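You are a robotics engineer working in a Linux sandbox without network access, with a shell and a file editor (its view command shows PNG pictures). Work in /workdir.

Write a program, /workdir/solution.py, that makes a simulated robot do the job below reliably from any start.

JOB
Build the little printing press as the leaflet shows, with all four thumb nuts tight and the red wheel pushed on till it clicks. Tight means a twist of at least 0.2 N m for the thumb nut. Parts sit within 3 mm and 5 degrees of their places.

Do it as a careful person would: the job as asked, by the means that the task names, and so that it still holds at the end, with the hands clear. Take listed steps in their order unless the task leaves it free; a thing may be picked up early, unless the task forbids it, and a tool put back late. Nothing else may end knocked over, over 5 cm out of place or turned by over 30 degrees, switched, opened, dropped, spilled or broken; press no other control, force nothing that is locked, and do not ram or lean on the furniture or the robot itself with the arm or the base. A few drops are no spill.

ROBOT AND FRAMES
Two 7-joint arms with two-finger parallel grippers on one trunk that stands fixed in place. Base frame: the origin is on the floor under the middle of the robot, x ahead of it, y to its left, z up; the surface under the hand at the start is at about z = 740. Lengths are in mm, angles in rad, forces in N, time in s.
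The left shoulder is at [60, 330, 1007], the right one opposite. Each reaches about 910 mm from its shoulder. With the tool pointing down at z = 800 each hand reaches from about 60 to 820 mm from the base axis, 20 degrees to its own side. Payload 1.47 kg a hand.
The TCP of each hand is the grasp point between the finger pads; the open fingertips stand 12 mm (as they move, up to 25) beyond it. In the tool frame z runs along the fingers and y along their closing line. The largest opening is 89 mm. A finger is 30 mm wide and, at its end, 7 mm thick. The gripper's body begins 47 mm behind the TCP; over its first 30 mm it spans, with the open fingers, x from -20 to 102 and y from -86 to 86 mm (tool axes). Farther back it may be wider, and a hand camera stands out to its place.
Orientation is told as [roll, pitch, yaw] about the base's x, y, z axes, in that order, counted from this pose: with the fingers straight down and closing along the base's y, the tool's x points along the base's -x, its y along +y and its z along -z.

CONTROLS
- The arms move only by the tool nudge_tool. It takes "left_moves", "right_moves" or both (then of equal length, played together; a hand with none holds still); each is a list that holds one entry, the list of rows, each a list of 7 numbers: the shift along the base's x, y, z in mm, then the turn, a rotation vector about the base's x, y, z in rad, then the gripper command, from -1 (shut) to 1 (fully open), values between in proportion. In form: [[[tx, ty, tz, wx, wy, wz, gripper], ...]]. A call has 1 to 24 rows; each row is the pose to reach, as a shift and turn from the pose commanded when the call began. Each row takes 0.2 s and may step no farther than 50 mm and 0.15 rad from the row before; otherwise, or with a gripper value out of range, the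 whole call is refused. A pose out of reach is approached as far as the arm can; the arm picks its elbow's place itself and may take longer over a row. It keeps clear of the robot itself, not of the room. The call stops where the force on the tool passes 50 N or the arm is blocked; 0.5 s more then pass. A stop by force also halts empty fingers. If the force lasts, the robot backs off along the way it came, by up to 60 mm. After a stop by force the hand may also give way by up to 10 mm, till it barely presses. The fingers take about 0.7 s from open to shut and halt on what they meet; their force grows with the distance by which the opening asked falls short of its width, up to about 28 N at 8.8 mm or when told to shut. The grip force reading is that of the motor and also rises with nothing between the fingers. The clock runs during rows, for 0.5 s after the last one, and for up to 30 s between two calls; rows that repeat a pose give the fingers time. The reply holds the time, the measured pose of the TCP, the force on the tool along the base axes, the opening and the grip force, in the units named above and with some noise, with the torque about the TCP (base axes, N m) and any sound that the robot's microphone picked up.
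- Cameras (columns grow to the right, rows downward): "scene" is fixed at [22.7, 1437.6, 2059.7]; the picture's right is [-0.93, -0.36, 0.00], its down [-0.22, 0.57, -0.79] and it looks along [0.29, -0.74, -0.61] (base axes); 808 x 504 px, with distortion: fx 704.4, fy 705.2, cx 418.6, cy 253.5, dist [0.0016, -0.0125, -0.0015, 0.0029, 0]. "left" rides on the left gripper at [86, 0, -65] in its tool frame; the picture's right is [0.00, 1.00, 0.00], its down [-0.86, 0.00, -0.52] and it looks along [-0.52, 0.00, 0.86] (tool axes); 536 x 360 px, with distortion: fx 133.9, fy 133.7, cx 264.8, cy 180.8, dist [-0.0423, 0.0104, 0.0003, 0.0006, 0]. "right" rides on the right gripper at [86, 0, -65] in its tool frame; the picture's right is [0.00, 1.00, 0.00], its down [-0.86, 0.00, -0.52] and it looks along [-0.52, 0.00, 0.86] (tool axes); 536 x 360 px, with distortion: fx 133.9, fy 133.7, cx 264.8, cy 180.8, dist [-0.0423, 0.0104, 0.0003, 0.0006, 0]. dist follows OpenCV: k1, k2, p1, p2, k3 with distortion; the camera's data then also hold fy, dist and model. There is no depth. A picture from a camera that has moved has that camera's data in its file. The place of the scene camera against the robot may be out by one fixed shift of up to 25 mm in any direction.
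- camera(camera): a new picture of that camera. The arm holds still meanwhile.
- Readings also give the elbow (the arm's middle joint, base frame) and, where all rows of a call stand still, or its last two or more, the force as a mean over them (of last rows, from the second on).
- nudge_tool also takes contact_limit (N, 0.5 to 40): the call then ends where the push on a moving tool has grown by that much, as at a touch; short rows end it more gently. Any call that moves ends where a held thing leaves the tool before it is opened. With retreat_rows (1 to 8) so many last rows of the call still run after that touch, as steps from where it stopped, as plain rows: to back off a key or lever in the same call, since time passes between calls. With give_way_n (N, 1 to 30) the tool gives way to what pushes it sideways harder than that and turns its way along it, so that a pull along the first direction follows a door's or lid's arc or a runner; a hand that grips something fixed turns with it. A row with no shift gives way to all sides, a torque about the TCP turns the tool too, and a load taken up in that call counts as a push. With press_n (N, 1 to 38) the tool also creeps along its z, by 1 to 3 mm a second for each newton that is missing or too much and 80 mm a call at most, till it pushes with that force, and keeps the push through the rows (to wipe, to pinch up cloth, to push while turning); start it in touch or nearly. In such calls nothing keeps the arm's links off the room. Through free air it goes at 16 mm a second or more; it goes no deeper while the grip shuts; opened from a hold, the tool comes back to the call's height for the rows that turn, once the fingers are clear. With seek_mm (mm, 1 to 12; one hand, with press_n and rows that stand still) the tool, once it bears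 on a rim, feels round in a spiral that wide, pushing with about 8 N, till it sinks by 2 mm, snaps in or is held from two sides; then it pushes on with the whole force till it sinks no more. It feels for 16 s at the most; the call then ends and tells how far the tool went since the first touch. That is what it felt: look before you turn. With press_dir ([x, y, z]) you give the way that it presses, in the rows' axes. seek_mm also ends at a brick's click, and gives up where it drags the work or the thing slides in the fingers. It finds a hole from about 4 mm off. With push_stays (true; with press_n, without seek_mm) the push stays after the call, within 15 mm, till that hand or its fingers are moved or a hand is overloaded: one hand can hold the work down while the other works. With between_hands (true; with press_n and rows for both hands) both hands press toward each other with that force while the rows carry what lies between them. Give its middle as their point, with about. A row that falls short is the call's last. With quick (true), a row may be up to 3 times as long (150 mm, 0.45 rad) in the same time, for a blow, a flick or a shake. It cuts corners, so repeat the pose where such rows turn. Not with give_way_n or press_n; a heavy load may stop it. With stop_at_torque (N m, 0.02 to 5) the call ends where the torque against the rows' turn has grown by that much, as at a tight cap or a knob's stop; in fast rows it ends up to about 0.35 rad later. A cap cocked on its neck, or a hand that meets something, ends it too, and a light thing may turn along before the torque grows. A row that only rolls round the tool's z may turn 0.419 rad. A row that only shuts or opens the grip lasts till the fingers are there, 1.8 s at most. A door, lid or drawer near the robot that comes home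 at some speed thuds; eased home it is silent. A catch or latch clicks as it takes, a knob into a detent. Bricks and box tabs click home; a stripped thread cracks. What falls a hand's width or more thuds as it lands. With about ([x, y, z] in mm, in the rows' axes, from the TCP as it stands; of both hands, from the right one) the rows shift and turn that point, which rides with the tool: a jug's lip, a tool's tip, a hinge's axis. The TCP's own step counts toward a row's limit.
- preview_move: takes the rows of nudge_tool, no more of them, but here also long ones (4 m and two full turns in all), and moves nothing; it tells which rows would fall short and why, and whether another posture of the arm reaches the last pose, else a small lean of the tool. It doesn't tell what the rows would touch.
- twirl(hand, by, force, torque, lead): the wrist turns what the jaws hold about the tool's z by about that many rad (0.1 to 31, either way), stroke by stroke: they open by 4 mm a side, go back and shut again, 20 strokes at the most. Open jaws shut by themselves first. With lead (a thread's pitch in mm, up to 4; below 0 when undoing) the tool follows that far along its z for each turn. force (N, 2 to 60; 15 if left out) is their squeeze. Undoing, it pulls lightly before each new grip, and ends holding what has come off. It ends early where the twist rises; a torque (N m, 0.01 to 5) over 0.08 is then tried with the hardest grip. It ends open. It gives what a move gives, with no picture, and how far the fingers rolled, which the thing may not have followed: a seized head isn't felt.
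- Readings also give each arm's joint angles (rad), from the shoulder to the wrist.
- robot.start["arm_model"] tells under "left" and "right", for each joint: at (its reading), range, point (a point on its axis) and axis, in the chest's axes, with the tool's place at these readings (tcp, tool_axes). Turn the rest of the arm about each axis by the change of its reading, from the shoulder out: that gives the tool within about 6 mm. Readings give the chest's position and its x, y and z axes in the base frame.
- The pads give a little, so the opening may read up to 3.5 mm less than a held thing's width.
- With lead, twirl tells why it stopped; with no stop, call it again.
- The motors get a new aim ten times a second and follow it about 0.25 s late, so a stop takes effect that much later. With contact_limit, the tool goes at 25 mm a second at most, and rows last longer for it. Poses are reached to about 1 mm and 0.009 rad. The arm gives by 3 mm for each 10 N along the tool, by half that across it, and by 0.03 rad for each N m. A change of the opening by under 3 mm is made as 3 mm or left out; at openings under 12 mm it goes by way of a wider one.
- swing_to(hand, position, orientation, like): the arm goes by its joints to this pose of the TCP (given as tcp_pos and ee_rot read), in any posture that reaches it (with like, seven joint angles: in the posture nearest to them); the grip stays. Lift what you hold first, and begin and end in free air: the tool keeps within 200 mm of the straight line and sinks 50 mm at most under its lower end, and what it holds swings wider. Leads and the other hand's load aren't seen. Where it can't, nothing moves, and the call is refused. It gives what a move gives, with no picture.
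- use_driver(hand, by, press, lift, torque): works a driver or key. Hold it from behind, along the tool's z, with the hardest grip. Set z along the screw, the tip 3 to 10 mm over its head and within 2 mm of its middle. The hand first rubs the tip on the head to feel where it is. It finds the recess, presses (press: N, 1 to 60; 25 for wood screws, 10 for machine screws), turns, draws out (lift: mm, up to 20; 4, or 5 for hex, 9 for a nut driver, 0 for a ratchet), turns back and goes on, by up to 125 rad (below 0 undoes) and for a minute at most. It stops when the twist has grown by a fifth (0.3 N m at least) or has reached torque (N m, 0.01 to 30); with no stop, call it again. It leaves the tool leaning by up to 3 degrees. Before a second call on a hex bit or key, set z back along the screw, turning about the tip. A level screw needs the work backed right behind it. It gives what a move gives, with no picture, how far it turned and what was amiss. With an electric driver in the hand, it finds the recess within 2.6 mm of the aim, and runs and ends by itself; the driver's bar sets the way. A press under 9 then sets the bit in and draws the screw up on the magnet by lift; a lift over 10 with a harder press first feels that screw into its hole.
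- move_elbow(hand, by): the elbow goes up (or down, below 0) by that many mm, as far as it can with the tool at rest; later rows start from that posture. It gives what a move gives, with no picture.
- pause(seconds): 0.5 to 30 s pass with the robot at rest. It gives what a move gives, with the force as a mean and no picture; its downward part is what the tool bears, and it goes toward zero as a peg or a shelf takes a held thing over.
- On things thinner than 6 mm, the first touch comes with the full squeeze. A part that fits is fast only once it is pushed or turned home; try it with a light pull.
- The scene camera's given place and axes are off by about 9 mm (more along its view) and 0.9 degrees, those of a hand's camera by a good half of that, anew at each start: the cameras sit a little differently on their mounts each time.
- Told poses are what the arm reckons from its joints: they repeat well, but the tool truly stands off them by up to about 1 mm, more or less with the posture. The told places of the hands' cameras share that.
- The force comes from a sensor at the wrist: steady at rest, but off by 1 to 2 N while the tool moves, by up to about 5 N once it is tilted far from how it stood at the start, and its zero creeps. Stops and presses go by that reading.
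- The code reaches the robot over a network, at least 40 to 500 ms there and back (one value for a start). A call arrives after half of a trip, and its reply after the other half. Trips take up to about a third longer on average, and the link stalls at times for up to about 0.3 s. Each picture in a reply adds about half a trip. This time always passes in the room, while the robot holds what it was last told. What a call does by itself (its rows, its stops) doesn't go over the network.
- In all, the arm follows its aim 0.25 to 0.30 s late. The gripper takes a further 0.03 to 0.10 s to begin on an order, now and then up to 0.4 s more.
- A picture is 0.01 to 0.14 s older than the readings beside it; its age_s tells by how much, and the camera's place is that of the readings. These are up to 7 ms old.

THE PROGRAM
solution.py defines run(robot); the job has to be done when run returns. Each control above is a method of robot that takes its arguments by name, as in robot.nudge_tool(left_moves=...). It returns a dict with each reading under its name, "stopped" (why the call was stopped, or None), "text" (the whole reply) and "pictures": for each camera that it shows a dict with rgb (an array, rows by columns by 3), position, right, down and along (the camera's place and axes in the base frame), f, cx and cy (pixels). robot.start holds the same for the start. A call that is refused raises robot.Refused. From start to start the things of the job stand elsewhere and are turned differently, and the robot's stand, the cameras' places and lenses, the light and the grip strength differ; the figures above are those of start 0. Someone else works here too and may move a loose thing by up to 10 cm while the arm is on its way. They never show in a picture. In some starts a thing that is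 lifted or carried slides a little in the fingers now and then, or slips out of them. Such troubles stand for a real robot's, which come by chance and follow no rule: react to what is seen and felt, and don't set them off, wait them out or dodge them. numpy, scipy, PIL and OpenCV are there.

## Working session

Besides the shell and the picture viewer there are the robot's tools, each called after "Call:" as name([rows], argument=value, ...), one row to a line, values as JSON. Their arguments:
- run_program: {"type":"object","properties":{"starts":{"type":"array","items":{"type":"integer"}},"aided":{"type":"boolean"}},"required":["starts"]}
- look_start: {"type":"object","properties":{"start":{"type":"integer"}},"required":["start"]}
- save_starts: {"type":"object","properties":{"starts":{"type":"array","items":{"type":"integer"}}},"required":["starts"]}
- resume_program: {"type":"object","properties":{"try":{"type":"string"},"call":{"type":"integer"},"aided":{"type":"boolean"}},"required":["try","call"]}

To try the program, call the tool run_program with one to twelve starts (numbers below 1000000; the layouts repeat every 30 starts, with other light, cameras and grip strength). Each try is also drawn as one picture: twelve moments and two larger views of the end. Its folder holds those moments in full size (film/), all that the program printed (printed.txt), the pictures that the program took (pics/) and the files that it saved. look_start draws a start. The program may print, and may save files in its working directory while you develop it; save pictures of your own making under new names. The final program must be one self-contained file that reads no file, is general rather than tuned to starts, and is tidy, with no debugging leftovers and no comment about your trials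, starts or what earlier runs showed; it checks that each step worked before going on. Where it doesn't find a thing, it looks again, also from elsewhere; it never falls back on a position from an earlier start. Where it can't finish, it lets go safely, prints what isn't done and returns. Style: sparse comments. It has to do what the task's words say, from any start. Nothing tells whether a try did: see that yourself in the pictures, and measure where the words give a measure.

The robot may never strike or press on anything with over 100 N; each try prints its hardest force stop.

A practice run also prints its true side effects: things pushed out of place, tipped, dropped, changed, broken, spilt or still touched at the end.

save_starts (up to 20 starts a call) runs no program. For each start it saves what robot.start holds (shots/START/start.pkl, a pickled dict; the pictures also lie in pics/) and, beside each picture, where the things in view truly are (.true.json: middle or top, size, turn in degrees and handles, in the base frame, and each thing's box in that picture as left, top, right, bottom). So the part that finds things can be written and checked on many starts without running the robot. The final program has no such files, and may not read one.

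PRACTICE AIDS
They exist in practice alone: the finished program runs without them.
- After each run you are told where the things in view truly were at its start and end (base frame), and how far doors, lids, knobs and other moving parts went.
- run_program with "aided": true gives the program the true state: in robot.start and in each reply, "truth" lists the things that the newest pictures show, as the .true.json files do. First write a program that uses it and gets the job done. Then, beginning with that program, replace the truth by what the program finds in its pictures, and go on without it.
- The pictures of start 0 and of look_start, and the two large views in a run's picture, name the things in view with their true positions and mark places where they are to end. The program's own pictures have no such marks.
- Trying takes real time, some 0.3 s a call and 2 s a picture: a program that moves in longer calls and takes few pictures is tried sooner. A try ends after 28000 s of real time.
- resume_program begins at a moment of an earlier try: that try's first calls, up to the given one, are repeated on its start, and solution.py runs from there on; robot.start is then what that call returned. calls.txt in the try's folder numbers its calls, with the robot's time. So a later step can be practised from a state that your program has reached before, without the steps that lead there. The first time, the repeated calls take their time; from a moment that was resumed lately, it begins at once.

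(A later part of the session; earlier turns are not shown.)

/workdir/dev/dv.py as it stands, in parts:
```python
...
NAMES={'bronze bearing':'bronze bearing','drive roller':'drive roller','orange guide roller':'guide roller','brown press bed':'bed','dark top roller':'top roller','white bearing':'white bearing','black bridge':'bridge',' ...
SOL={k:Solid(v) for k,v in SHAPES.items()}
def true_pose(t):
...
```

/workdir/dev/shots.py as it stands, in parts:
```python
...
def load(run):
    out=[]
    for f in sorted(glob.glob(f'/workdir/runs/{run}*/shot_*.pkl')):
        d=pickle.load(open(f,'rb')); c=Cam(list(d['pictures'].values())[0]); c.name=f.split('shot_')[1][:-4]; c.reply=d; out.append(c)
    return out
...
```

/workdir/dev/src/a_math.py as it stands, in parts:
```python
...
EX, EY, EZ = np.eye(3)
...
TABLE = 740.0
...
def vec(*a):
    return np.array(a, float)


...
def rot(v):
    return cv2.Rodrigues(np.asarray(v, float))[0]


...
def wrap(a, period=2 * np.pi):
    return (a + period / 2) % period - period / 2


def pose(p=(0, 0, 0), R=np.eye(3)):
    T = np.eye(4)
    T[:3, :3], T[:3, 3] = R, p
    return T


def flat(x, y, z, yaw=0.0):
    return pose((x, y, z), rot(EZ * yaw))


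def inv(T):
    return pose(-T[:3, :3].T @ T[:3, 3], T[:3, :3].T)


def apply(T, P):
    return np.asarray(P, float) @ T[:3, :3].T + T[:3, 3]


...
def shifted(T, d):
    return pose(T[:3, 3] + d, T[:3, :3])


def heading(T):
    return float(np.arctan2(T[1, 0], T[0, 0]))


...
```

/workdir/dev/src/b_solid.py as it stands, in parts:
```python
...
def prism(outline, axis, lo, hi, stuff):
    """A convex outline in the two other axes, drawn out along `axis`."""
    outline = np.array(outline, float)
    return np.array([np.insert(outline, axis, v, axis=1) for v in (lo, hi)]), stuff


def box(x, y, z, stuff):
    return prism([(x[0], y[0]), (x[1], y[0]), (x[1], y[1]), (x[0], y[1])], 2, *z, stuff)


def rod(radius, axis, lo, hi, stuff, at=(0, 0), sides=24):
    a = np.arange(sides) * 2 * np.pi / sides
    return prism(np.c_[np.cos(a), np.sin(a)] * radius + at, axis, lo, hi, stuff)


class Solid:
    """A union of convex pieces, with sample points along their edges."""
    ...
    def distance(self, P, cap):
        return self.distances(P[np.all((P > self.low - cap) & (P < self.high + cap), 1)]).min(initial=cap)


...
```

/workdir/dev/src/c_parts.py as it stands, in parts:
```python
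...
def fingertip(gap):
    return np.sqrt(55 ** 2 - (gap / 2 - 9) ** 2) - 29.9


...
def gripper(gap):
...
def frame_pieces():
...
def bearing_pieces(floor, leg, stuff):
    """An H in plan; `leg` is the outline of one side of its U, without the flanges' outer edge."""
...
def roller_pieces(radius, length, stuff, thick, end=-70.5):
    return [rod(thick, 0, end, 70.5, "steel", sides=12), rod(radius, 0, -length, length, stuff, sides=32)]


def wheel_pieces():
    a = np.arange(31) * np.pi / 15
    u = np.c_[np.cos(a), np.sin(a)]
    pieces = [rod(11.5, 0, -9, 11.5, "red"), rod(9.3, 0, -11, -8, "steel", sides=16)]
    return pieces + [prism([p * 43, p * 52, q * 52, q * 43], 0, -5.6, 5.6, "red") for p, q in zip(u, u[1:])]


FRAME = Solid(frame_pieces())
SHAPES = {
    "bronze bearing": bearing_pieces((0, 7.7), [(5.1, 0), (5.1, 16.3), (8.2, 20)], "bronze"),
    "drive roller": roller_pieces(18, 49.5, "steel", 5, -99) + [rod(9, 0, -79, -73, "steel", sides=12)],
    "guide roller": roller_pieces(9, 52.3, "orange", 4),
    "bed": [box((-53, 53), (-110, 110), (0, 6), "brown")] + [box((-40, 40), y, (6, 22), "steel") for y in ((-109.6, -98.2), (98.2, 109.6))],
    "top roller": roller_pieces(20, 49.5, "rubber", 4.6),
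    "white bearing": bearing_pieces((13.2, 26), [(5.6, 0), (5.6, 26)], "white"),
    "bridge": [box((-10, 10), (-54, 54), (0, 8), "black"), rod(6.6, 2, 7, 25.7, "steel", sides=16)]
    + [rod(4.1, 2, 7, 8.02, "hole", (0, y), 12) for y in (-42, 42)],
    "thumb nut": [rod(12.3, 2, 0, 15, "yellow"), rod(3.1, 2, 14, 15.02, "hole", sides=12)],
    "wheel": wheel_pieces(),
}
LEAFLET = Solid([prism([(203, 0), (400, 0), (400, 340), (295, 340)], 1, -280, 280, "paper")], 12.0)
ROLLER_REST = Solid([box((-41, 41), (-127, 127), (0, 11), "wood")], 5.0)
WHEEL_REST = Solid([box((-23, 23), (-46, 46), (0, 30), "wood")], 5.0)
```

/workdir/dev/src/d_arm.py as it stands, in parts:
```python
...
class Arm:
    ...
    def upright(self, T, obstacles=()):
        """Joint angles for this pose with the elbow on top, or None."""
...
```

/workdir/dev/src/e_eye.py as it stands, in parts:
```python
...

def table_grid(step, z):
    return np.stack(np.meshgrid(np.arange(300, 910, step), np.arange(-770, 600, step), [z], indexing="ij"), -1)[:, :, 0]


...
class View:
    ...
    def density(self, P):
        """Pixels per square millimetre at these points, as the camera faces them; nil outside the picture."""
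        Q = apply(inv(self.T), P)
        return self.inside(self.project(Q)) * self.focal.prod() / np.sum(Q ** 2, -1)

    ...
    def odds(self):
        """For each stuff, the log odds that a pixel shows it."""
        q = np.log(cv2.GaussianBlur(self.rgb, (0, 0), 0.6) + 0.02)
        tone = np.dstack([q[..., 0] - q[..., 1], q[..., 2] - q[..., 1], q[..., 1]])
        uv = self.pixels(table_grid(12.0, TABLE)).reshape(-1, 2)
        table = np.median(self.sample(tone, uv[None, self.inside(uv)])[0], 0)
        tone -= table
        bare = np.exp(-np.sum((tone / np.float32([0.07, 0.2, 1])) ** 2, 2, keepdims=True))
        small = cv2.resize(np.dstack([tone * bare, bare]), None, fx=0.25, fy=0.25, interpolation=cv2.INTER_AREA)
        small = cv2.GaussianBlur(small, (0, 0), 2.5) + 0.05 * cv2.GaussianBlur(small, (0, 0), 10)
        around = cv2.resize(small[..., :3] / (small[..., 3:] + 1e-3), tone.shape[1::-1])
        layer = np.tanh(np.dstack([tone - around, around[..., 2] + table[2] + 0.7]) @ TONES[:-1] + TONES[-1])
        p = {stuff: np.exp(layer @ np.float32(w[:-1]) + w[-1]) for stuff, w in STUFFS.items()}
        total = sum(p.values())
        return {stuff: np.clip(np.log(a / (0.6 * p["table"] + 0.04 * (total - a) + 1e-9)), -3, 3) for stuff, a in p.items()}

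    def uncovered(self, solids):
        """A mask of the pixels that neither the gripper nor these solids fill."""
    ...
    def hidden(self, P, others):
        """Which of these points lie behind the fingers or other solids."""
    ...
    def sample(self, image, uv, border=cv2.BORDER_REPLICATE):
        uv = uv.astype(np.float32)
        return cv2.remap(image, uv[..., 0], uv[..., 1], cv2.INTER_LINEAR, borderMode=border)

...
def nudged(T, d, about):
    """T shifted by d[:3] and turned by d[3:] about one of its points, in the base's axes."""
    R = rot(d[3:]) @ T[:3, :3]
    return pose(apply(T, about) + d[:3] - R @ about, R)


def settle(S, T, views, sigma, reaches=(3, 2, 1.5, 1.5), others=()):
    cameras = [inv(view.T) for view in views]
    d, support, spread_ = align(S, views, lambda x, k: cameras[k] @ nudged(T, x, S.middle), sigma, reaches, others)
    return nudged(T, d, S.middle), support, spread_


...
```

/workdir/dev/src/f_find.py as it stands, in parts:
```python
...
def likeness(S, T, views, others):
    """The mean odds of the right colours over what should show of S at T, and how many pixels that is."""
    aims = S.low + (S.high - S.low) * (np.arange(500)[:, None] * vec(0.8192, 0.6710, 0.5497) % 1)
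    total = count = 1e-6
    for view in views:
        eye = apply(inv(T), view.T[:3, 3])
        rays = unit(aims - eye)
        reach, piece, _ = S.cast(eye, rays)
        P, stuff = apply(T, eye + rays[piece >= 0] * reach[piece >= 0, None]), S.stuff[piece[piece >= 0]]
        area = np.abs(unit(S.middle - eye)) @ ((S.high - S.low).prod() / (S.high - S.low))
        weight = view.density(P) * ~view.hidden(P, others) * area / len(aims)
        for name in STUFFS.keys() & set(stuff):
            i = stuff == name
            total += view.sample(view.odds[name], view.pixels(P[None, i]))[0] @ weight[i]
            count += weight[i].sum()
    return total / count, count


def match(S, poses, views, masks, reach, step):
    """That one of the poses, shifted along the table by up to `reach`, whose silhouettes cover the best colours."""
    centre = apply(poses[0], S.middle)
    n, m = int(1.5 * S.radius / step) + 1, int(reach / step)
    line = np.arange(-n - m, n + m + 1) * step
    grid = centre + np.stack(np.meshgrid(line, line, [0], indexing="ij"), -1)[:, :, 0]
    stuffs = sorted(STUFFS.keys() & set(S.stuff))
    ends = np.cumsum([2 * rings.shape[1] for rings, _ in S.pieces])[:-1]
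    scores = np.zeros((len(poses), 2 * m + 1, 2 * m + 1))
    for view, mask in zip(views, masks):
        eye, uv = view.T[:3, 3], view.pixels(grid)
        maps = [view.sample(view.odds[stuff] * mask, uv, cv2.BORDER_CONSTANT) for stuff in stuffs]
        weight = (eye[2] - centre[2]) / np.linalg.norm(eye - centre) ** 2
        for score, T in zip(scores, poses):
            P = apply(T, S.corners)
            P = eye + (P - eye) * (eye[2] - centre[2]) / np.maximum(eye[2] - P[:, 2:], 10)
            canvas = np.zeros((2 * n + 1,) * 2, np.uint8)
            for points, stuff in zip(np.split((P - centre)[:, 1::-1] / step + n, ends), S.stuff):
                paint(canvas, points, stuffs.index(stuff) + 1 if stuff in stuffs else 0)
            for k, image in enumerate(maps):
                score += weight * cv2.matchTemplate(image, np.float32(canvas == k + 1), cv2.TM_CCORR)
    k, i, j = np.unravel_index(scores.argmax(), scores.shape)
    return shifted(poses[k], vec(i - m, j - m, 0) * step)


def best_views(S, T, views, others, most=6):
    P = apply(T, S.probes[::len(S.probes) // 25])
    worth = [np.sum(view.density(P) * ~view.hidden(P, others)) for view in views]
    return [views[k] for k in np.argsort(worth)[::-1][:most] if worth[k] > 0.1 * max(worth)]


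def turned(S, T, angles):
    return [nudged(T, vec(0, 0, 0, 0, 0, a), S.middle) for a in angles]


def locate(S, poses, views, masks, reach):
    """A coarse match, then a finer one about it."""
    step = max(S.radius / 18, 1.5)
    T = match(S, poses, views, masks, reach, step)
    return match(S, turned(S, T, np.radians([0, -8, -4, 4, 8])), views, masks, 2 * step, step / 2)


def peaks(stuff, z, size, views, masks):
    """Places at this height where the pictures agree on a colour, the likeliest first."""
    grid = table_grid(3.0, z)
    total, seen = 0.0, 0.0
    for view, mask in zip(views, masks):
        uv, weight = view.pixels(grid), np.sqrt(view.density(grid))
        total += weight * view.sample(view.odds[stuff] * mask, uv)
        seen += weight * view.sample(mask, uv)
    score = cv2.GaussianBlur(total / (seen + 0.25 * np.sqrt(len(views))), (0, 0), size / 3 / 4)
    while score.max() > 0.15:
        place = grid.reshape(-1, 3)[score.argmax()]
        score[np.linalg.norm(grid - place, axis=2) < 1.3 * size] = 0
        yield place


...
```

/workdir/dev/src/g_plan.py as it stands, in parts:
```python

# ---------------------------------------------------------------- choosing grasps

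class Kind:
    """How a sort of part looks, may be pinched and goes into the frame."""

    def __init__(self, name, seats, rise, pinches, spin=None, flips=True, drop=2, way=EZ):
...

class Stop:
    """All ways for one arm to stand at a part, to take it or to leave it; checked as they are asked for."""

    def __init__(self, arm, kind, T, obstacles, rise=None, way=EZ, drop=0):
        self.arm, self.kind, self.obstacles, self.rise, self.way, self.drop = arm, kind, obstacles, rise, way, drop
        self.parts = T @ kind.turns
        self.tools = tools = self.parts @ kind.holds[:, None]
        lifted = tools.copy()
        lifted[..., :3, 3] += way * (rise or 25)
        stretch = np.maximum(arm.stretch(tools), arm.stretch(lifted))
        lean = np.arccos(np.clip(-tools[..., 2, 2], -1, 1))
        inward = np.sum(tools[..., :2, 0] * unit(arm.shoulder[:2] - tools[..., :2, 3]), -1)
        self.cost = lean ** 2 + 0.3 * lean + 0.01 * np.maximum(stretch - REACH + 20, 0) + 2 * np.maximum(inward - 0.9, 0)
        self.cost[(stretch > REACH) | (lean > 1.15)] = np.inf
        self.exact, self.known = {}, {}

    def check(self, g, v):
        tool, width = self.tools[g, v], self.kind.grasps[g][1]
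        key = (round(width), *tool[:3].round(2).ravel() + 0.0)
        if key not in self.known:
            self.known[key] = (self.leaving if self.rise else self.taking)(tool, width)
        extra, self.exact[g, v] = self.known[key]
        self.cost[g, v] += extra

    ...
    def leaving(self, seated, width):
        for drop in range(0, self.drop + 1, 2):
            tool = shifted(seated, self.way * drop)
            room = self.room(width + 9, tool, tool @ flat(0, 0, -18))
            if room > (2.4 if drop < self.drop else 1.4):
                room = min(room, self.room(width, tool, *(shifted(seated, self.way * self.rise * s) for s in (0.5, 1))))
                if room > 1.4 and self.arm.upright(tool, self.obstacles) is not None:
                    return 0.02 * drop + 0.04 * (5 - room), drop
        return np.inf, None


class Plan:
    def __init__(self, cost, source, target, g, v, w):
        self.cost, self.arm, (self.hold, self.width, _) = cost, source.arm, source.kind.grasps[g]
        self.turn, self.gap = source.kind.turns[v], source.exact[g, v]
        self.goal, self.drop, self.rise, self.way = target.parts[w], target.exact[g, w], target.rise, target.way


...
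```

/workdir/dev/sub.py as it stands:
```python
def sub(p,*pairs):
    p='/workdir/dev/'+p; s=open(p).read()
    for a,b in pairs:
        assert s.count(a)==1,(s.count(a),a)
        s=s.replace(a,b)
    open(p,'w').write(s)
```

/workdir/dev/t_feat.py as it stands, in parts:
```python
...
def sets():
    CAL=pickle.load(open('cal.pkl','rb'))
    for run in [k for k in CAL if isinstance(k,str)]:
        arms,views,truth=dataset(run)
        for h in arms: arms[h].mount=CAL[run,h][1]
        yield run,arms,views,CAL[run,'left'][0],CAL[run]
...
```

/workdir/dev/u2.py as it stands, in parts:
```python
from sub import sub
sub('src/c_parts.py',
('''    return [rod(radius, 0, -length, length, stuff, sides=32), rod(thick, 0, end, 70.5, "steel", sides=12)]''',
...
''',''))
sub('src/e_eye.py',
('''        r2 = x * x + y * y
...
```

View /workdir/pics/a.png

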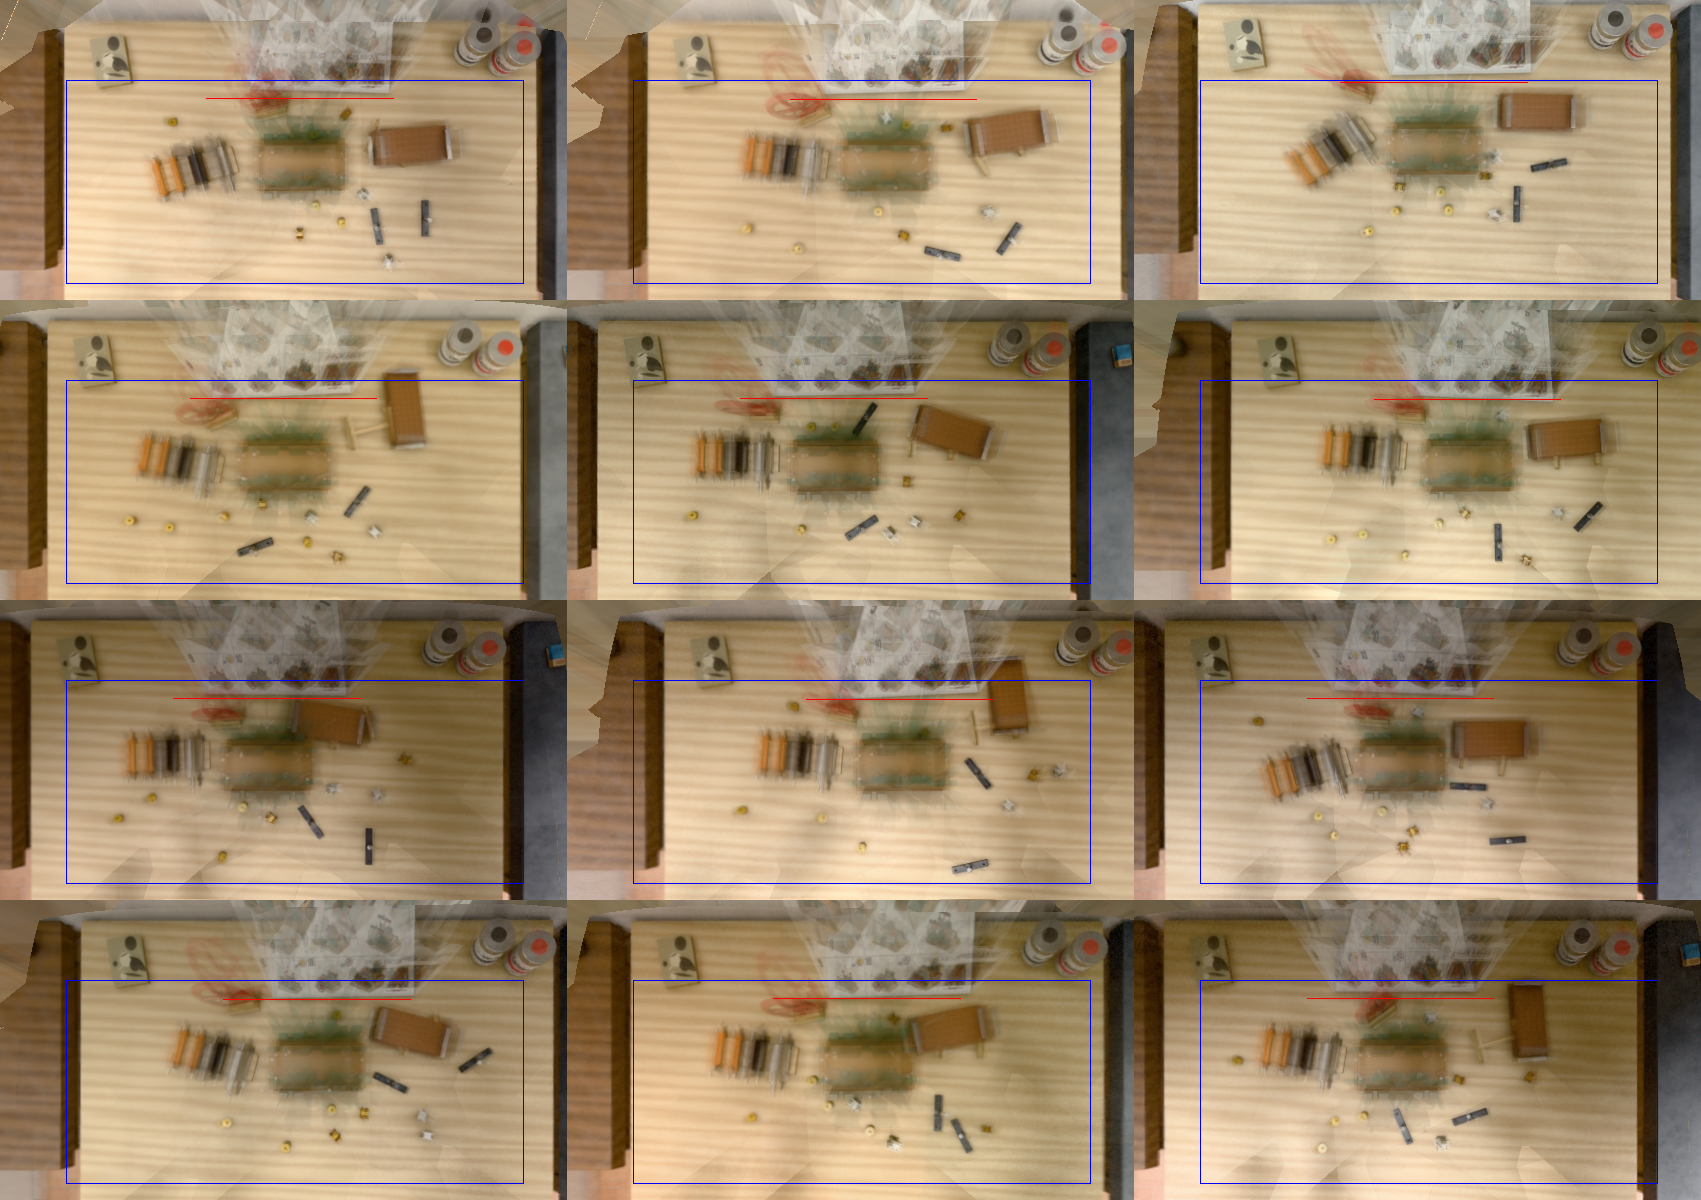

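```bash
cd /workdir/dev; export OMP_NUM_THREADS=1 OPENBLAS_NUM_THREADS=1; cat > u3.py <<'E'
from sub import sub
import re
s=open('src/c_parts.py').read()
s=s[:s.index('FRAME = Solid')].lstrip('\n')
s='\n\n'+s.replace('rod(9.3, 0, -11, -8, "steel", sides=16)','rod(9.3, 0, -11, -8, "cap", sides=16)')+'''FRAME = Solid(frame_pieces())
BACKDROP = Solid([prism([(203, 0), (400, 0), (400, 340), (295, 340)], 1, -310, 220, "paper"),
                  box((270, 450), (-720, -460), (0, 120), "tins")], 12.0)
RACK = Solid([box((-41, 41), (-45, 45), (0, 11), "wood")], 5.0)
BED_REST = Solid([box((-66, 66), (-50, 50), (0, 16), "wood")], 5.0)
WHEEL_REST = Solid([box((-23, 23), (-46, 46), (0, 30), "wood")], 5.0)


class Kind:
    """How a sort of part looks, lies, may be pinched and goes into the frame.

    It comes to its seat against `way`, from `rise` off; it may be let go up to `drop` before it gets there,
    and is then still `short` of home. `play` is how far off it may be set in, along one or two axes."""

    def __init__(self, name, pieces, stuff, seats, rise, play, pinches, spin=None, flips=True, way=EZ, drop=2, short=0,
                 rest=None, shelf=0, tips=()):
        self.name, self.solid, self.stuff, self.seats, self.rise = name, Solid(pieces), stuff, seats, rise
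        self.spin, self.flips, self.way, self.drop, self.short = spin, flips, way, drop, short
        self.rest, self.shelf, self.tips = rest, shelf, [rot(np.radians(tip)) for tip in tips]
        self.width = min((self.solid.high - self.solid.low)[:2])
        spins = [np.eye(3)] if spin is None else [rot(spin * a) for a in np.radians(range(0, 360, 10))]
        self.turns = np.array([pose(R=rot(EZ * a) @ R) for a in (0, np.pi)[:1 + flips] for R in spins])
        if len(play) == 1:
            self.offsets = [play[0] * k * s for k in range(1, 5) for s in (1, -1)]
        else:
            self.offsets = [k * (play[0] * np.cos(a) + play[1] * np.sin(a))
                            for k in (1, 2) for a in np.arange(6 * k) * np.pi / 3 / k]
        self.grasps = []
        for centre, close, width, angles, sinks, aside, penalty in pinches:
            for sign, angle, (rank, sink) in itertools.product((1, -1), np.radians(angles), enumerate(sinks)):
                z = rot(close * angle) @ -EZ
                x = np.cross(close, z)
                G = pose(centre + aside * x + (sink - fingertip(width)) * z, np.c_[sign * x, sign * close, z])
                self.grasps.append((G, width, penalty + 0.05 * rank))
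        self.holds = np.array([G for G, _, _ in self.grasps])

    @functools.lru_cache(None)
    def fits(self, g):
        """Whether the part clears the hand in this grasp, but for the pads."""
        G, width, _ = self.grasps[g]
        hand = gripper(round(width + 4))[0]
        return min(hand.distance(apply(inv(G), self.solid.probes), 1), self.solid.distance(apply(G, hand.probes), 1)) > 0.1

    def lying(self, R, shelf=0):
        return pose(vec(0, 0, TABLE + shelf - (self.solid.corners @ R[2]).min()) - R @ self.solid.middle * (1, 1, 0), R)


def pinch(centre, close, width, sinks, angles=range(-60, 61, 5), aside=0, penalty=0):
    """Fingers that close on a part along one of its axes, lean about it and sink past `centre`."""
    return vec(*centre), close, width, angles, sinks, aside, penalty


def bearing_pinches(z):
    return [pinch((0, 0, z), EX, 18.7, (4, 2, 0, -2, -4), ALL_ROUND), pinch((0, 0, z), EY, 30, (4, 1), ALL_ROUND, penalty=0.5)]


def roller(name, radius, pieces, stuff, seats, rise, flips=True):
    return Kind(name, pieces, stuff, seats, rise, [EX], [pinch((0, 0, 0), EY, 2 * radius, (0.3 * radius + 0.8, 0.25 * radius))],
                EX, flips, rest=RACK, shelf=8)


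ALL_ROUND = range(-180, 180, 5)
TIPPED = [(0, 90, 0), (90, 0, 0), (180, 0, 0)]
BRONZE = Kind("bronze bearing", bearing_pieces((0, 7.7), [(5.1, 0), (5.1, 16.3), (8.2, 20)], "bronze"), "bronze",
              [(60, 0, 51), (-60, 0, 51)], 83, [0.6 * EX], bearing_pinches(10), drop=66, tips=TIPPED)
DRIVE = roller("drive roller", 18, roller_pieces(18, 49.5, "steel", 5, -99) + [rod(9, 0, -79, -73, "steel", sides=12)],
               "steel", [(0, 0, 64)], 86, flips=False)
GUIDE = roller("guide roller", 9, roller_pieces(9, 52.3, "orange", 4), "orange", [(0, 80, 73), (0, -80, 73)], 28)
BED = Kind("bed", [box((-53, 53), (-110, 110), (0, 6), "brown")]
           + [box((-40, 40), (y - 5.7, y + 5.7), (6, 22), "steel") for y in (-104, 104)], "brown",
           [(0, 0, 82)], 78, [EX], [pinch((0, 104, 14), EY, 12, (5.5, 3.5, 1.5, -1))], rest=BED_REST, shelf=16)
TOP = roller("top roller", 20, roller_pieces(20, 49.5, "rubber", 4.6), "rubber", [(0, 0, 108)], 45)
WHITE = Kind("white bearing", bearing_pieces((13.2, 26), [(5.6, 0), (5.6, 26)], "white"), "white",
             [(60, 0, 100), (-60, 0, 100)], 34, [0.6 * EX], bearing_pinches(18), drop=22, tips=TIPPED)
BRIDGE = Kind("bridge", [box((-10, 10), (-54, 54), (0, 8), "black"), rod(6.6, 2, 7, 25.7, "steel", sides=16)]
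              + [rod(4.1, 2, 7, 8.02, "hole", (0, y), 12) for y in (-42, 42)], "black",
              [(60, 0, 128), (-60, 0, 128)], 29, [1.3 * EX, 1.3 * EY],
              [pinch((0, 0, 4), EX, 20, (2, 0.5, -1), ALL_ROUND), pinch((0, 0, 17), EY, 13.4, (6, 3), ALL_ROUND, penalty=0.5)],
              drop=8, tips=[(0, 90, 0)])
NUT = Kind("thumb nut", [rod(12.3, 2, 0, 15, "yellow"), rod(3.1, 2, 14, 15.02, "hole", sides=12)], "yellow",
           [(x, y, 136) for x in (60, -60) for y in (42, -42)], 15, [1.1 * EX, 1.1 * EY],
           [pinch((0, 0, 7.5), EY, 24.8, (4.5, 3, 1.5))], EZ, False, short=6, tips=[(0, 90, 0)])
WHEEL = Kind("wheel", wheel_pieces(), "red", [(-90, 0, 64)], 24, [1.2 * EY, 1.2 * EZ],
             [pinch((-5.8, 0, -0.7), EY, 22.6, (0,), range(-60, -24, 5), 15)], EX, False, -EX, short=3,
             rest=WHEEL_REST, shelf=6, tips=[(0, 90, 0), (0, -90, 0)])
KINDS = (BRONZE, DRIVE, GUIDE, BED, TOP, WHITE, BRIDGE, NUT, WHEEL)


class Thing:
    def __init__(self, kind, T):
        self.kind, self.solid, self.T = kind, kind.solid, T
        self.seat = self.hold = self.width = None

    @property
    def middle(self):
        return apply(self.T, self.solid.middle)
'''
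open('src/c_parts.py','w').write(s)

s=open('src/g_plan.py').read()
s='\n\n# ---------------------------------------------------------------- choosing grasps\n\n'+s[s.index('class Stop:'):]
open('src/g_plan.py','w').write(s)
sub('src/g_plan.py',
('''    def __init__(self, arm, kind, T, obstacles, rise=None, way=EZ, drop=0):
        self.arm, self.kind, self.obstacles, self.rise, self.way, self.drop = arm, kind, obstacles, rise, way, drop
        self.parts = T @ kind.turns
        self.tools = tools = self.parts @ kind.holds[:, None]
        lifted = tools.copy()
        lifted[..., :3, 3] += way * (rise or 25)
        stretch = np.maximum(arm.stretch(tools), arm.stretch(lifted))
''','''    def __init__(self, arm, thing, T, obstacles, rise=None, way=EZ, drop=0):
        self.arm, self.thing, self.obstacles, self.rise, self.way, self.drop = arm, thing, obstacles, rise, way, drop
        self.kind = kind = thing.kind
        self.parts = T @ kind.turns
        self.tools = tools = self.parts @ kind.holds[:, None]
        lifted = tools.copy()
        lifted[..., :3, 3] += way * (rise or 28)
        stretch = np.maximum(arm.stretch(tools), arm.stretch(lifted))
'''),
('''        key = (round(width), *tool[:3].round(2).ravel() + 0.0)
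        if key not in self.known:''','''        key = (round(width), *tool[:3].round(2).ravel() + 0.0)
        if not self.kind.fits(g):
            self.cost[g] = np.inf
            return
        if key not in self.known:'''),
('''        for drop in range(0, self.drop + 1, 2):
            tool = shifted(seated, self.way * drop)
            room = self.room(width + 9, tool, tool @ flat(0, 0, -18))
            if room > (2.4 if drop < self.drop else 1.4):
                room = min(room, self.room(width, tool, *(shifted(seated, self.way * self.rise * s) for s in (0.5, 1))))
                if room > 1.4 and self.arm.upright(tool, self.obstacles) is not None:
                    return 0.02 * drop + 0.04 * (5 - room), drop
        return np.inf, None''','''        drops = [d for d in (0, 2, 4, 6, 8, 10, 12, 14, 16, 19, 22, 28, 36, 46, 56, 66) if d <= self.drop]
        if self.room(width + 9, shifted(seated, self.way * self.drop)) > 1.4:
            for drop in drops:
                tool = shifted(seated, self.way * drop)
                room = self.room(width + 9, tool, tool @ flat(0, 0, -18))
                if room > (2.4 if drop < self.drop else 1.4):
                    room = min(room, self.room(width, *(shifted(seated, self.way * h) for h in np.linspace(drop, self.rise, 3))))
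                    if room > 1.4 and self.arm.upright(tool, self.obstacles) is not None:
                        return 0.02 * drop + 0.04 * (5 - room), drop
        return np.inf, None'''),
('''        self.turn, self.gap = source.kind.turns[v], source.exact[g, v]
''','''        self.thing, self.turn, self.gap = source.thing, source.kind.turns[v], source.exact[g, v]
'''),
)
sub('src/e_eye.py',
('''        return {stuff: np.clip(np.log(a / (0.6 * p["table"] + 0.04 * (total - a) + 1e-9)), -3, 3) for stuff, a in p.items()}
''','''        odds = {stuff: np.clip(np.log(a / (0.6 * p["table"] + 0.04 * (total - a) + 1e-9)), -3, 3) for stuff, a in p.items()}
        return {**odds, "cap": -odds["red"]}
'''),
('''np.arange(300, 910, step), np.arange(-770, 600, step), [z], indexing="ij"), -1)[:, :, 0]''',
 '''np.arange(280, far, step), np.arange(y - half, y + half, step), [z], indexing="ij"), -1)[:, :, 0]'''),
('def table_grid(step, z):','def table_grid(step, z=TABLE, y=-100, half=600, far=880):'),
('table_grid(12.0, TABLE)','table_grid(12.0)'),
)
s=open('src/f_find.py').read()
s=s.replace('STUFFS.keys() & set(stuff)','view.odds.keys() & set(stuff)').replace('STUFFS.keys() & set(S.stuff)','views[0].odds.keys() & set(S.stuff)')
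s=s[:s.index('def peaks(')]+'''def peaks(stuff, grid, size, views, masks):
    """Places on this grid where the pictures agree on a colour, the likeliest first."""
    total, seen = 0.0, 0.0
    for view, mask in zip(views, masks):
        uv, weight = view.pixels(grid), np.sqrt(view.density(grid))
        total += weight * view.sample(view.odds[stuff] * mask, uv)
        seen += weight * view.sample(mask, uv)
    score = cv2.GaussianBlur(total / (seen + 0.25 * np.sqrt(len(views))), (0, 0), size / 12)
    while score.max() > 0.15:
        place = grid.reshape(-1, 3)[score.argmax()]
        score[np.linalg.norm(grid - place, axis=2) < 1.3 * size] = 0
        yield place


def bareness(S, T, views, others):
    """What share of the table round about S looks bare."""
    a = np.arange(24) * np.pi / 12
    u, P = np.c_[np.cos(a), np.sin(a), 0 * a], apply(T, S.corners)
    ring = np.vstack([P[(P @ u.T).argmax(0)] + u * d for d in (7, 16)]) * (1, 1, 0) + TABLE * EZ
    bare = count = 1e-6
    for view in views:
        weight = view.density(ring) * ~view.hidden(ring, [(S, T), *others])
        bare += weight @ (view.sample(view.odds["table"], view.pixels(ring[None]))[0] > 0)
        count += weight.sum()
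    return bare / count


def find_frame(views):
    masks = [view.uncovered([]) for view in views]
    for x, y, _ in itertools.islice(peaks("green", table_grid(3.0, TABLE + 70), 120, views, masks), 4):
        F = locate(FRAME, turned(FRAME, flat(x, y, TABLE), np.radians(range(-80, 90, 10))), views, masks, 90)
        colour, pixels = likeness(FRAME, F, views, [])
        if colour > 1.3 and pixels > 1000:
            return F
    return None


def rested(kind, T):
    """T put level on the table or on the part's rest, where it is nearly so."""
    for R, shelf in itertools.product([np.eye(3), *kind.tips], (kind.shelf, 0)):
        lean = np.cross(T[:3, :3] @ R[2], EZ)
        level = nudged(T, np.r_[0, 0, 0, lean], kind.solid.middle)
        level[2, 3] = kind.lying(R, shelf)[2, 3]
        if T[2, :3] @ R[2] > np.cos(0.06) and abs(level[2, 3] - T[2, 3]) < 4:
            return level
    return T


def examine(kind, T, views, others, doubt=1.0):
    """Fits a loose part; gives its pose and a mark, which is above nil if it is really there."""
    S, views = kind.solid, best_views(kind.solid, T, views, others)
    sway = doubt * (0.01 + kind.shelf / 160)
    T, _, _ = settle(S, T, views, [4, 4, doubt * (1 + kind.shelf / 3), sway, sway, 0.1], (7, 4, 3, 2)[kind is not BED:], others)
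    T, support, _ = settle(S, rested(kind, T), views, [2, 2, 0.3, 0.003, 0.003, 0.03], (2, 1.5), others)
    colour, pixels = likeness(S, T, views, others)
    return T, min(support - 0.3, 0.3 * (colour - 0.5), pixels / 40 - 1) + 0.1 * min(support - 0.4 + colour / 3, 1) * (support > 0.3)


def discover(kind, wanted, views, others, F, tipped):
    """The likeliest parts of this kind in the pictures, with their marks."""
    S, found, others = kind.solid, [], list(others)
    masks = {view: view.uncovered(others) for view in views}
    grid = table_grid(3.0, kind.lying(np.eye(3), kind.shelf)[2, 3] + S.middle[2], F[1, 3], 690, F[0, 3] + 290)
    ways = [kind.lying(np.eye(3), kind.shelf)] + [kind.lying(R) for R in kind.tips if tipped]
    places = (p for p in peaks(kind.stuff, grid, max(kind.width, 20), views, masks.values())
              if all(np.linalg.norm(p - apply(T, S.middle)) > 0.6 * S.radius for _, T in found))
    for place in itertools.islice(places, wanted + 3):
        options = []
        for way in ways:
            T = shifted(way, place * (1, 1, 0))
            near = best_views(S, T, views, others)
            span = 360 if way is not ways[0] else 180 if kind is not NUT else 1
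            for flip in (0, 180)[:1 + (way is ways[0] and kind in (DRIVE, WHEEL))] if near else ():
                yaws = np.radians(np.arange(0, span, 12) + flip - 84 * (kind is not NUT))
                rough = locate(S, turned(S, T, yaws), near, [masks[view] for view in near], max(0.8 * S.radius, 14))
                fit, mark = examine(kind, rough, views, others)
                options.append((mark + 0.2 * likeness(S, fit, near, others)[0] - 0.02 * bool(flip), mark, fit, near))
        if options:
            _, mark, T, near = max(options, key=lambda option: option[0])
            mark -= max(0, 0.6 - bareness(S, T, near, others))
            if mark > 0:
                found.append((mark, T))
                others.append((S, T))
                masks.update({view: mask * view.uncovered([(S, T)]) for view, mask in masks.items()})
    return sorted(found, key=lambda find: -find[0])
'''
open('src/f_find.py','w').write(s)
sub('dv.py',('''SOL={k:Solid(v) for k,v in SHAPES.items()}''','''KIND={k.name:k for k in KINDS}; SOL={k.name:k.solid for k in KINDS}; LEAFLET=BACKDROP'''))
E
python u3.py; cat > t_find.py <<'E'
from dv import *
from t_feat import sets
R=[]
for run,arms,views,F,ref in list(sets())[int(sys.argv[1])::2]:
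    V=[v for v in views if 'start' not in v.name]; solids=[(FRAME,F),(BACKDROP,F)]; t0=time.time()
    for kind in (WHEEL,BED,TOP,GUIDE,DRIVE,BRIDGE,WHITE,NUT,BRONZE):
        name=kind.name; n=len(kind.seats); found=discover(kind,n,V,solids,F,len(sys.argv)>2); S=kind.solid
        tr=[T for k,T,_,_ in ref if k==name]; hit=set()
        for i,(mark,T) in enumerate(found):
            d=[np.linalg.norm(apply(T,S.middle)-apply(G,S.middle)) for G in tr]; j=int(np.argmin(d)); ok=d[j]<12
            dy=np.degrees(wrap(heading(T)-heading(tr[j]),np.pi)) if name!='thumb nut' else 0
            R.append((name,run,ok,mark,bareness(S,T,best_views(S,T,V,solids),solids),d[j],dy,T[0,0],T[2,2],apply(T,S.middle)))
            if ok and i<n: hit.add(j)
        solids+=[(S,T) for _,T in found[:n]]
        if len(hit)<len(tr): print('MISSED',run,name,[tr[j][:3,3] for j in range(len(tr)) if j not in hit])
    print(round(time.time()-t0),end=' ')
pickle.dump(R,open(f'find{sys.argv[1]}.pkl','wb'))
E
cat > t_find2.py <<'E'
import pickle,numpy as np
np.set_printoptions(suppress=True,linewidth=200,precision=2)
R=pickle.load(open('find0.pkl','rb'))+pickle.load(open('find1.pkl','rb'))
for k in dict.fromkeys(r[0] for r in R):
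    T=np.array([r[3:9] for r in R if r[0]==k and r[2]]); Fa=[r for r in R if r[0]==k and not r[2]]
    print(k,len(T),'mark',np.percentile(T[:,0],[0,50]),'bare',np.percentile(T[:,1],[0,50]),'d',np.percentile(T[:,2],[50,100]),'yaw',np.percentile(abs(T[:,3]),[50,100]),'tipped',(T[:,5]<0.9).sum(),'back',(T[:,4]<0).sum())
    if Fa: print('   false',len(Fa),[(r[1][-2:],round(r[3],2),round(r[4],2),r[9].round().tolist()[:2]) for r in sorted(Fa,key=lambda r:-r[3])[:4]])
E
time (python t_find.py 0 > o0.txt & python t_find.py 1 > o1.txt; wait); cat o0.txt o1.txt; python t_find2.py | sed 's/np.float64//g'
```

```text
MISSED 009_start0 guide roller [array([626.98, 262.82, 757.77])]
MISSED 009_start0 bridge [array([ 496.35, -473.42,  740.14])]
14 MISSED 011_start12 bridge [array([ 655.44, -441.28,  739.99])]
13 MISSED 011_start18 guide roller [array([679.54, 341.  , 756.59])]
14 MISSED 011_start22 guide roller [array([680.49, 347.1 , 756.51])]
14 14 15 MISSED 009_start1 bridge [array([ 391.6 , -323.96,  739.22])]
13 MISSED 011_start17 guide roller [array([673.16, 305.92, 757.12])]
14 MISSED 011_start2 guide roller [array([698.67, 159.02, 756.82])]
14 14 16 16 wheel 22 mark [0.07 0.21] bare [0.77 0.95] d [1.12 3.  ] yaw [0.49 2.12] tipped 0 back 5
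bed 12 mark [0.26 0.36] bare [0.74 0.94] d [1.78 6.54] yaw [0.26 0.82] tipped 0 back 0
top roller 13 mark [0.36 0.44] bare [0.91 0.94] d [1.74 2.72] yaw [0.17 0.42] tipped 0 back 0
guide roller 36 mark [0.13 0.38] bare [0.9  0.95] d [0.49 3.54] yaw [0.23 3.9 ] tipped 0 back 0
drive roller 20 mark [0.21 0.36] bare [0.97 1.  ] d [0.81 1.75] yaw [0.32 2.28] tipped 0 back 0
   false 3 [('t2', (0.38), (0.94), [861.0, -377.0]), ('18', (0.05), (0.96), [943.0, 521.0]), ('t2', (0.01), (0.99), [974.0, 325.0])]
bridge 39 mark [0.13 0.42] bare [0.82 1.  ] d [0.54 2.35] yaw [0.09 0.86] tipped 0 back 1
white bearing 24 mark [0.3  0.38] bare [0.7 1. ] d [0.33 2.9 ] yaw [0.24 0.66] tipped 0 back 0
   false 4 [('t2', (0.14), (0.92), [856.0, -441.0]), ('17', (0.12), (0.66), [945.0, 480.0]), ('t0', (0.08), (0.7), [944.0, 429.0]), ('18', (0.07), (0.89), [923.0, 526.0])]
thumb nut 48 mark [0.27 0.45] bare [0.73 0.99] d [0.48 1.9 ] yaw [0. 0.] tipped 0 back 0
   false 3 [('12', (0.05), (0.95), [592.0, 3.0]), ('12', (0.04), (0.97), [623.0, -252.0]), ('17', (0.02), (0.87), [546.0, 12.0])]
bronze bearing 24 mark [0.16 0.42] bare [0.83 0.99] d [0.36 2.75] yaw [0.39 1.73] tipped 0 back 0
   false 5 [('t0', (0.09), (0.91), [741.0, -315.0]), ('t0', (0.06), (0.89), [671.0, 121.0]), ('18', (0.05), (0.94), [745.0, -234.0]), ('t0', (0.02), (0.93), [652.0, 116.0])]
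real	1m27.827s
user	2m50.739s
sys	0m1.680s
```

```bash
cd /workdir/dev; export OMP_NUM_THREADS=1 OPENBLAS_NUM_THREADS=1; python - <<'E'
from sub import sub
sub('src/c_parts.py',('1, -310, 220, "paper"','1, -295, 205, "paper"'))
sub('src/f_find.py',
('''pixels / 40 - 1) + 0.1 * min(support - 0.4 + colour / 3, 1) * (support > 0.3)''','pixels / 40 - 1)'),
('''    places = (p for p in peaks(kind.stuff, grid, max(kind.width, 20), views, masks.values())
              if all(np.linalg.norm(p - apply(T, S.middle)) > 0.6 * S.radius for _, T in found))
    for place in itertools.islice(places, wanted + 3):
''','''
    def vacant(p, margin):
        return all(B.distance(apply(inv(TB), p[None]), 20) > margin for B, TB in others)

    places = (p for p in peaks(kind.stuff, grid, max(kind.width, 20), views, masks.values()) if vacant(p, 4))
    for place in itertools.islice(places, wanted + 4):
'''),
('''            if mark > 0:
''','''            if mark > 0 and vacant(apply(T, S.middle), 0):
'''),
('''for view, mask in masks.items()})
''','''for view, mask in masks.items()})
        if sum(mark > 0.2 for mark, _ in found) >= wanted:
            break
'''))
E
time (python t_find.py 0 > o0.txt & python t_find.py 1 > o1.txt; wait); cat o0.txt o1.txt; python t_find2.py | sed 's/np.float64//g'
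```

```text
9 9 10 13 12 13 19 16 11 14 17 13 wheel 12 mark [0.11 0.15] bare [0.77 0.94] d [0.64 2.76] yaw [0.49 1.55] tipped 0 back 0
bed 12 mark [0.16 0.26] bare [0.77 0.94] d [1.78 6.57] yaw [0.26 0.83] tipped 0 back 0
top roller 12 mark [0.3  0.34] bare [0.91 0.94] d [1.74 2.72] yaw [0.17 0.42] tipped 0 back 0
guide roller 24 mark [0.18 0.27] bare [0.9  0.95] d [0.42 1.8 ] yaw [0.15 1.04] tipped 0 back 0
drive roller 12 mark [0.14 0.3 ] bare [0.98 1.  ] d [0.6  1.75] yaw [0.2  0.61] tipped 0 back 0
bridge 24 mark [0.26 0.37] bare [0.82 1.  ] d [0.41 1.81] yaw [0.07 0.44] tipped 0 back 1
white bearing 24 mark [0.21 0.29] bare [0.7 1. ] d [0.33 2.9 ] yaw [0.24 0.66] tipped 0 back 0
thumb nut 48 mark [0.21 0.36] bare [0.73 0.99] d [0.48 1.9 ] yaw [0. 0.] tipped 0 back 0
bronze bearing 24 mark [0.1  0.33] bare [0.83 0.99] d [0.36 2.75] yaw [0.39 1.73] tipped 0 back 0
real	1m31.743s
user	2m19.232s
sys	0m1.969s
```

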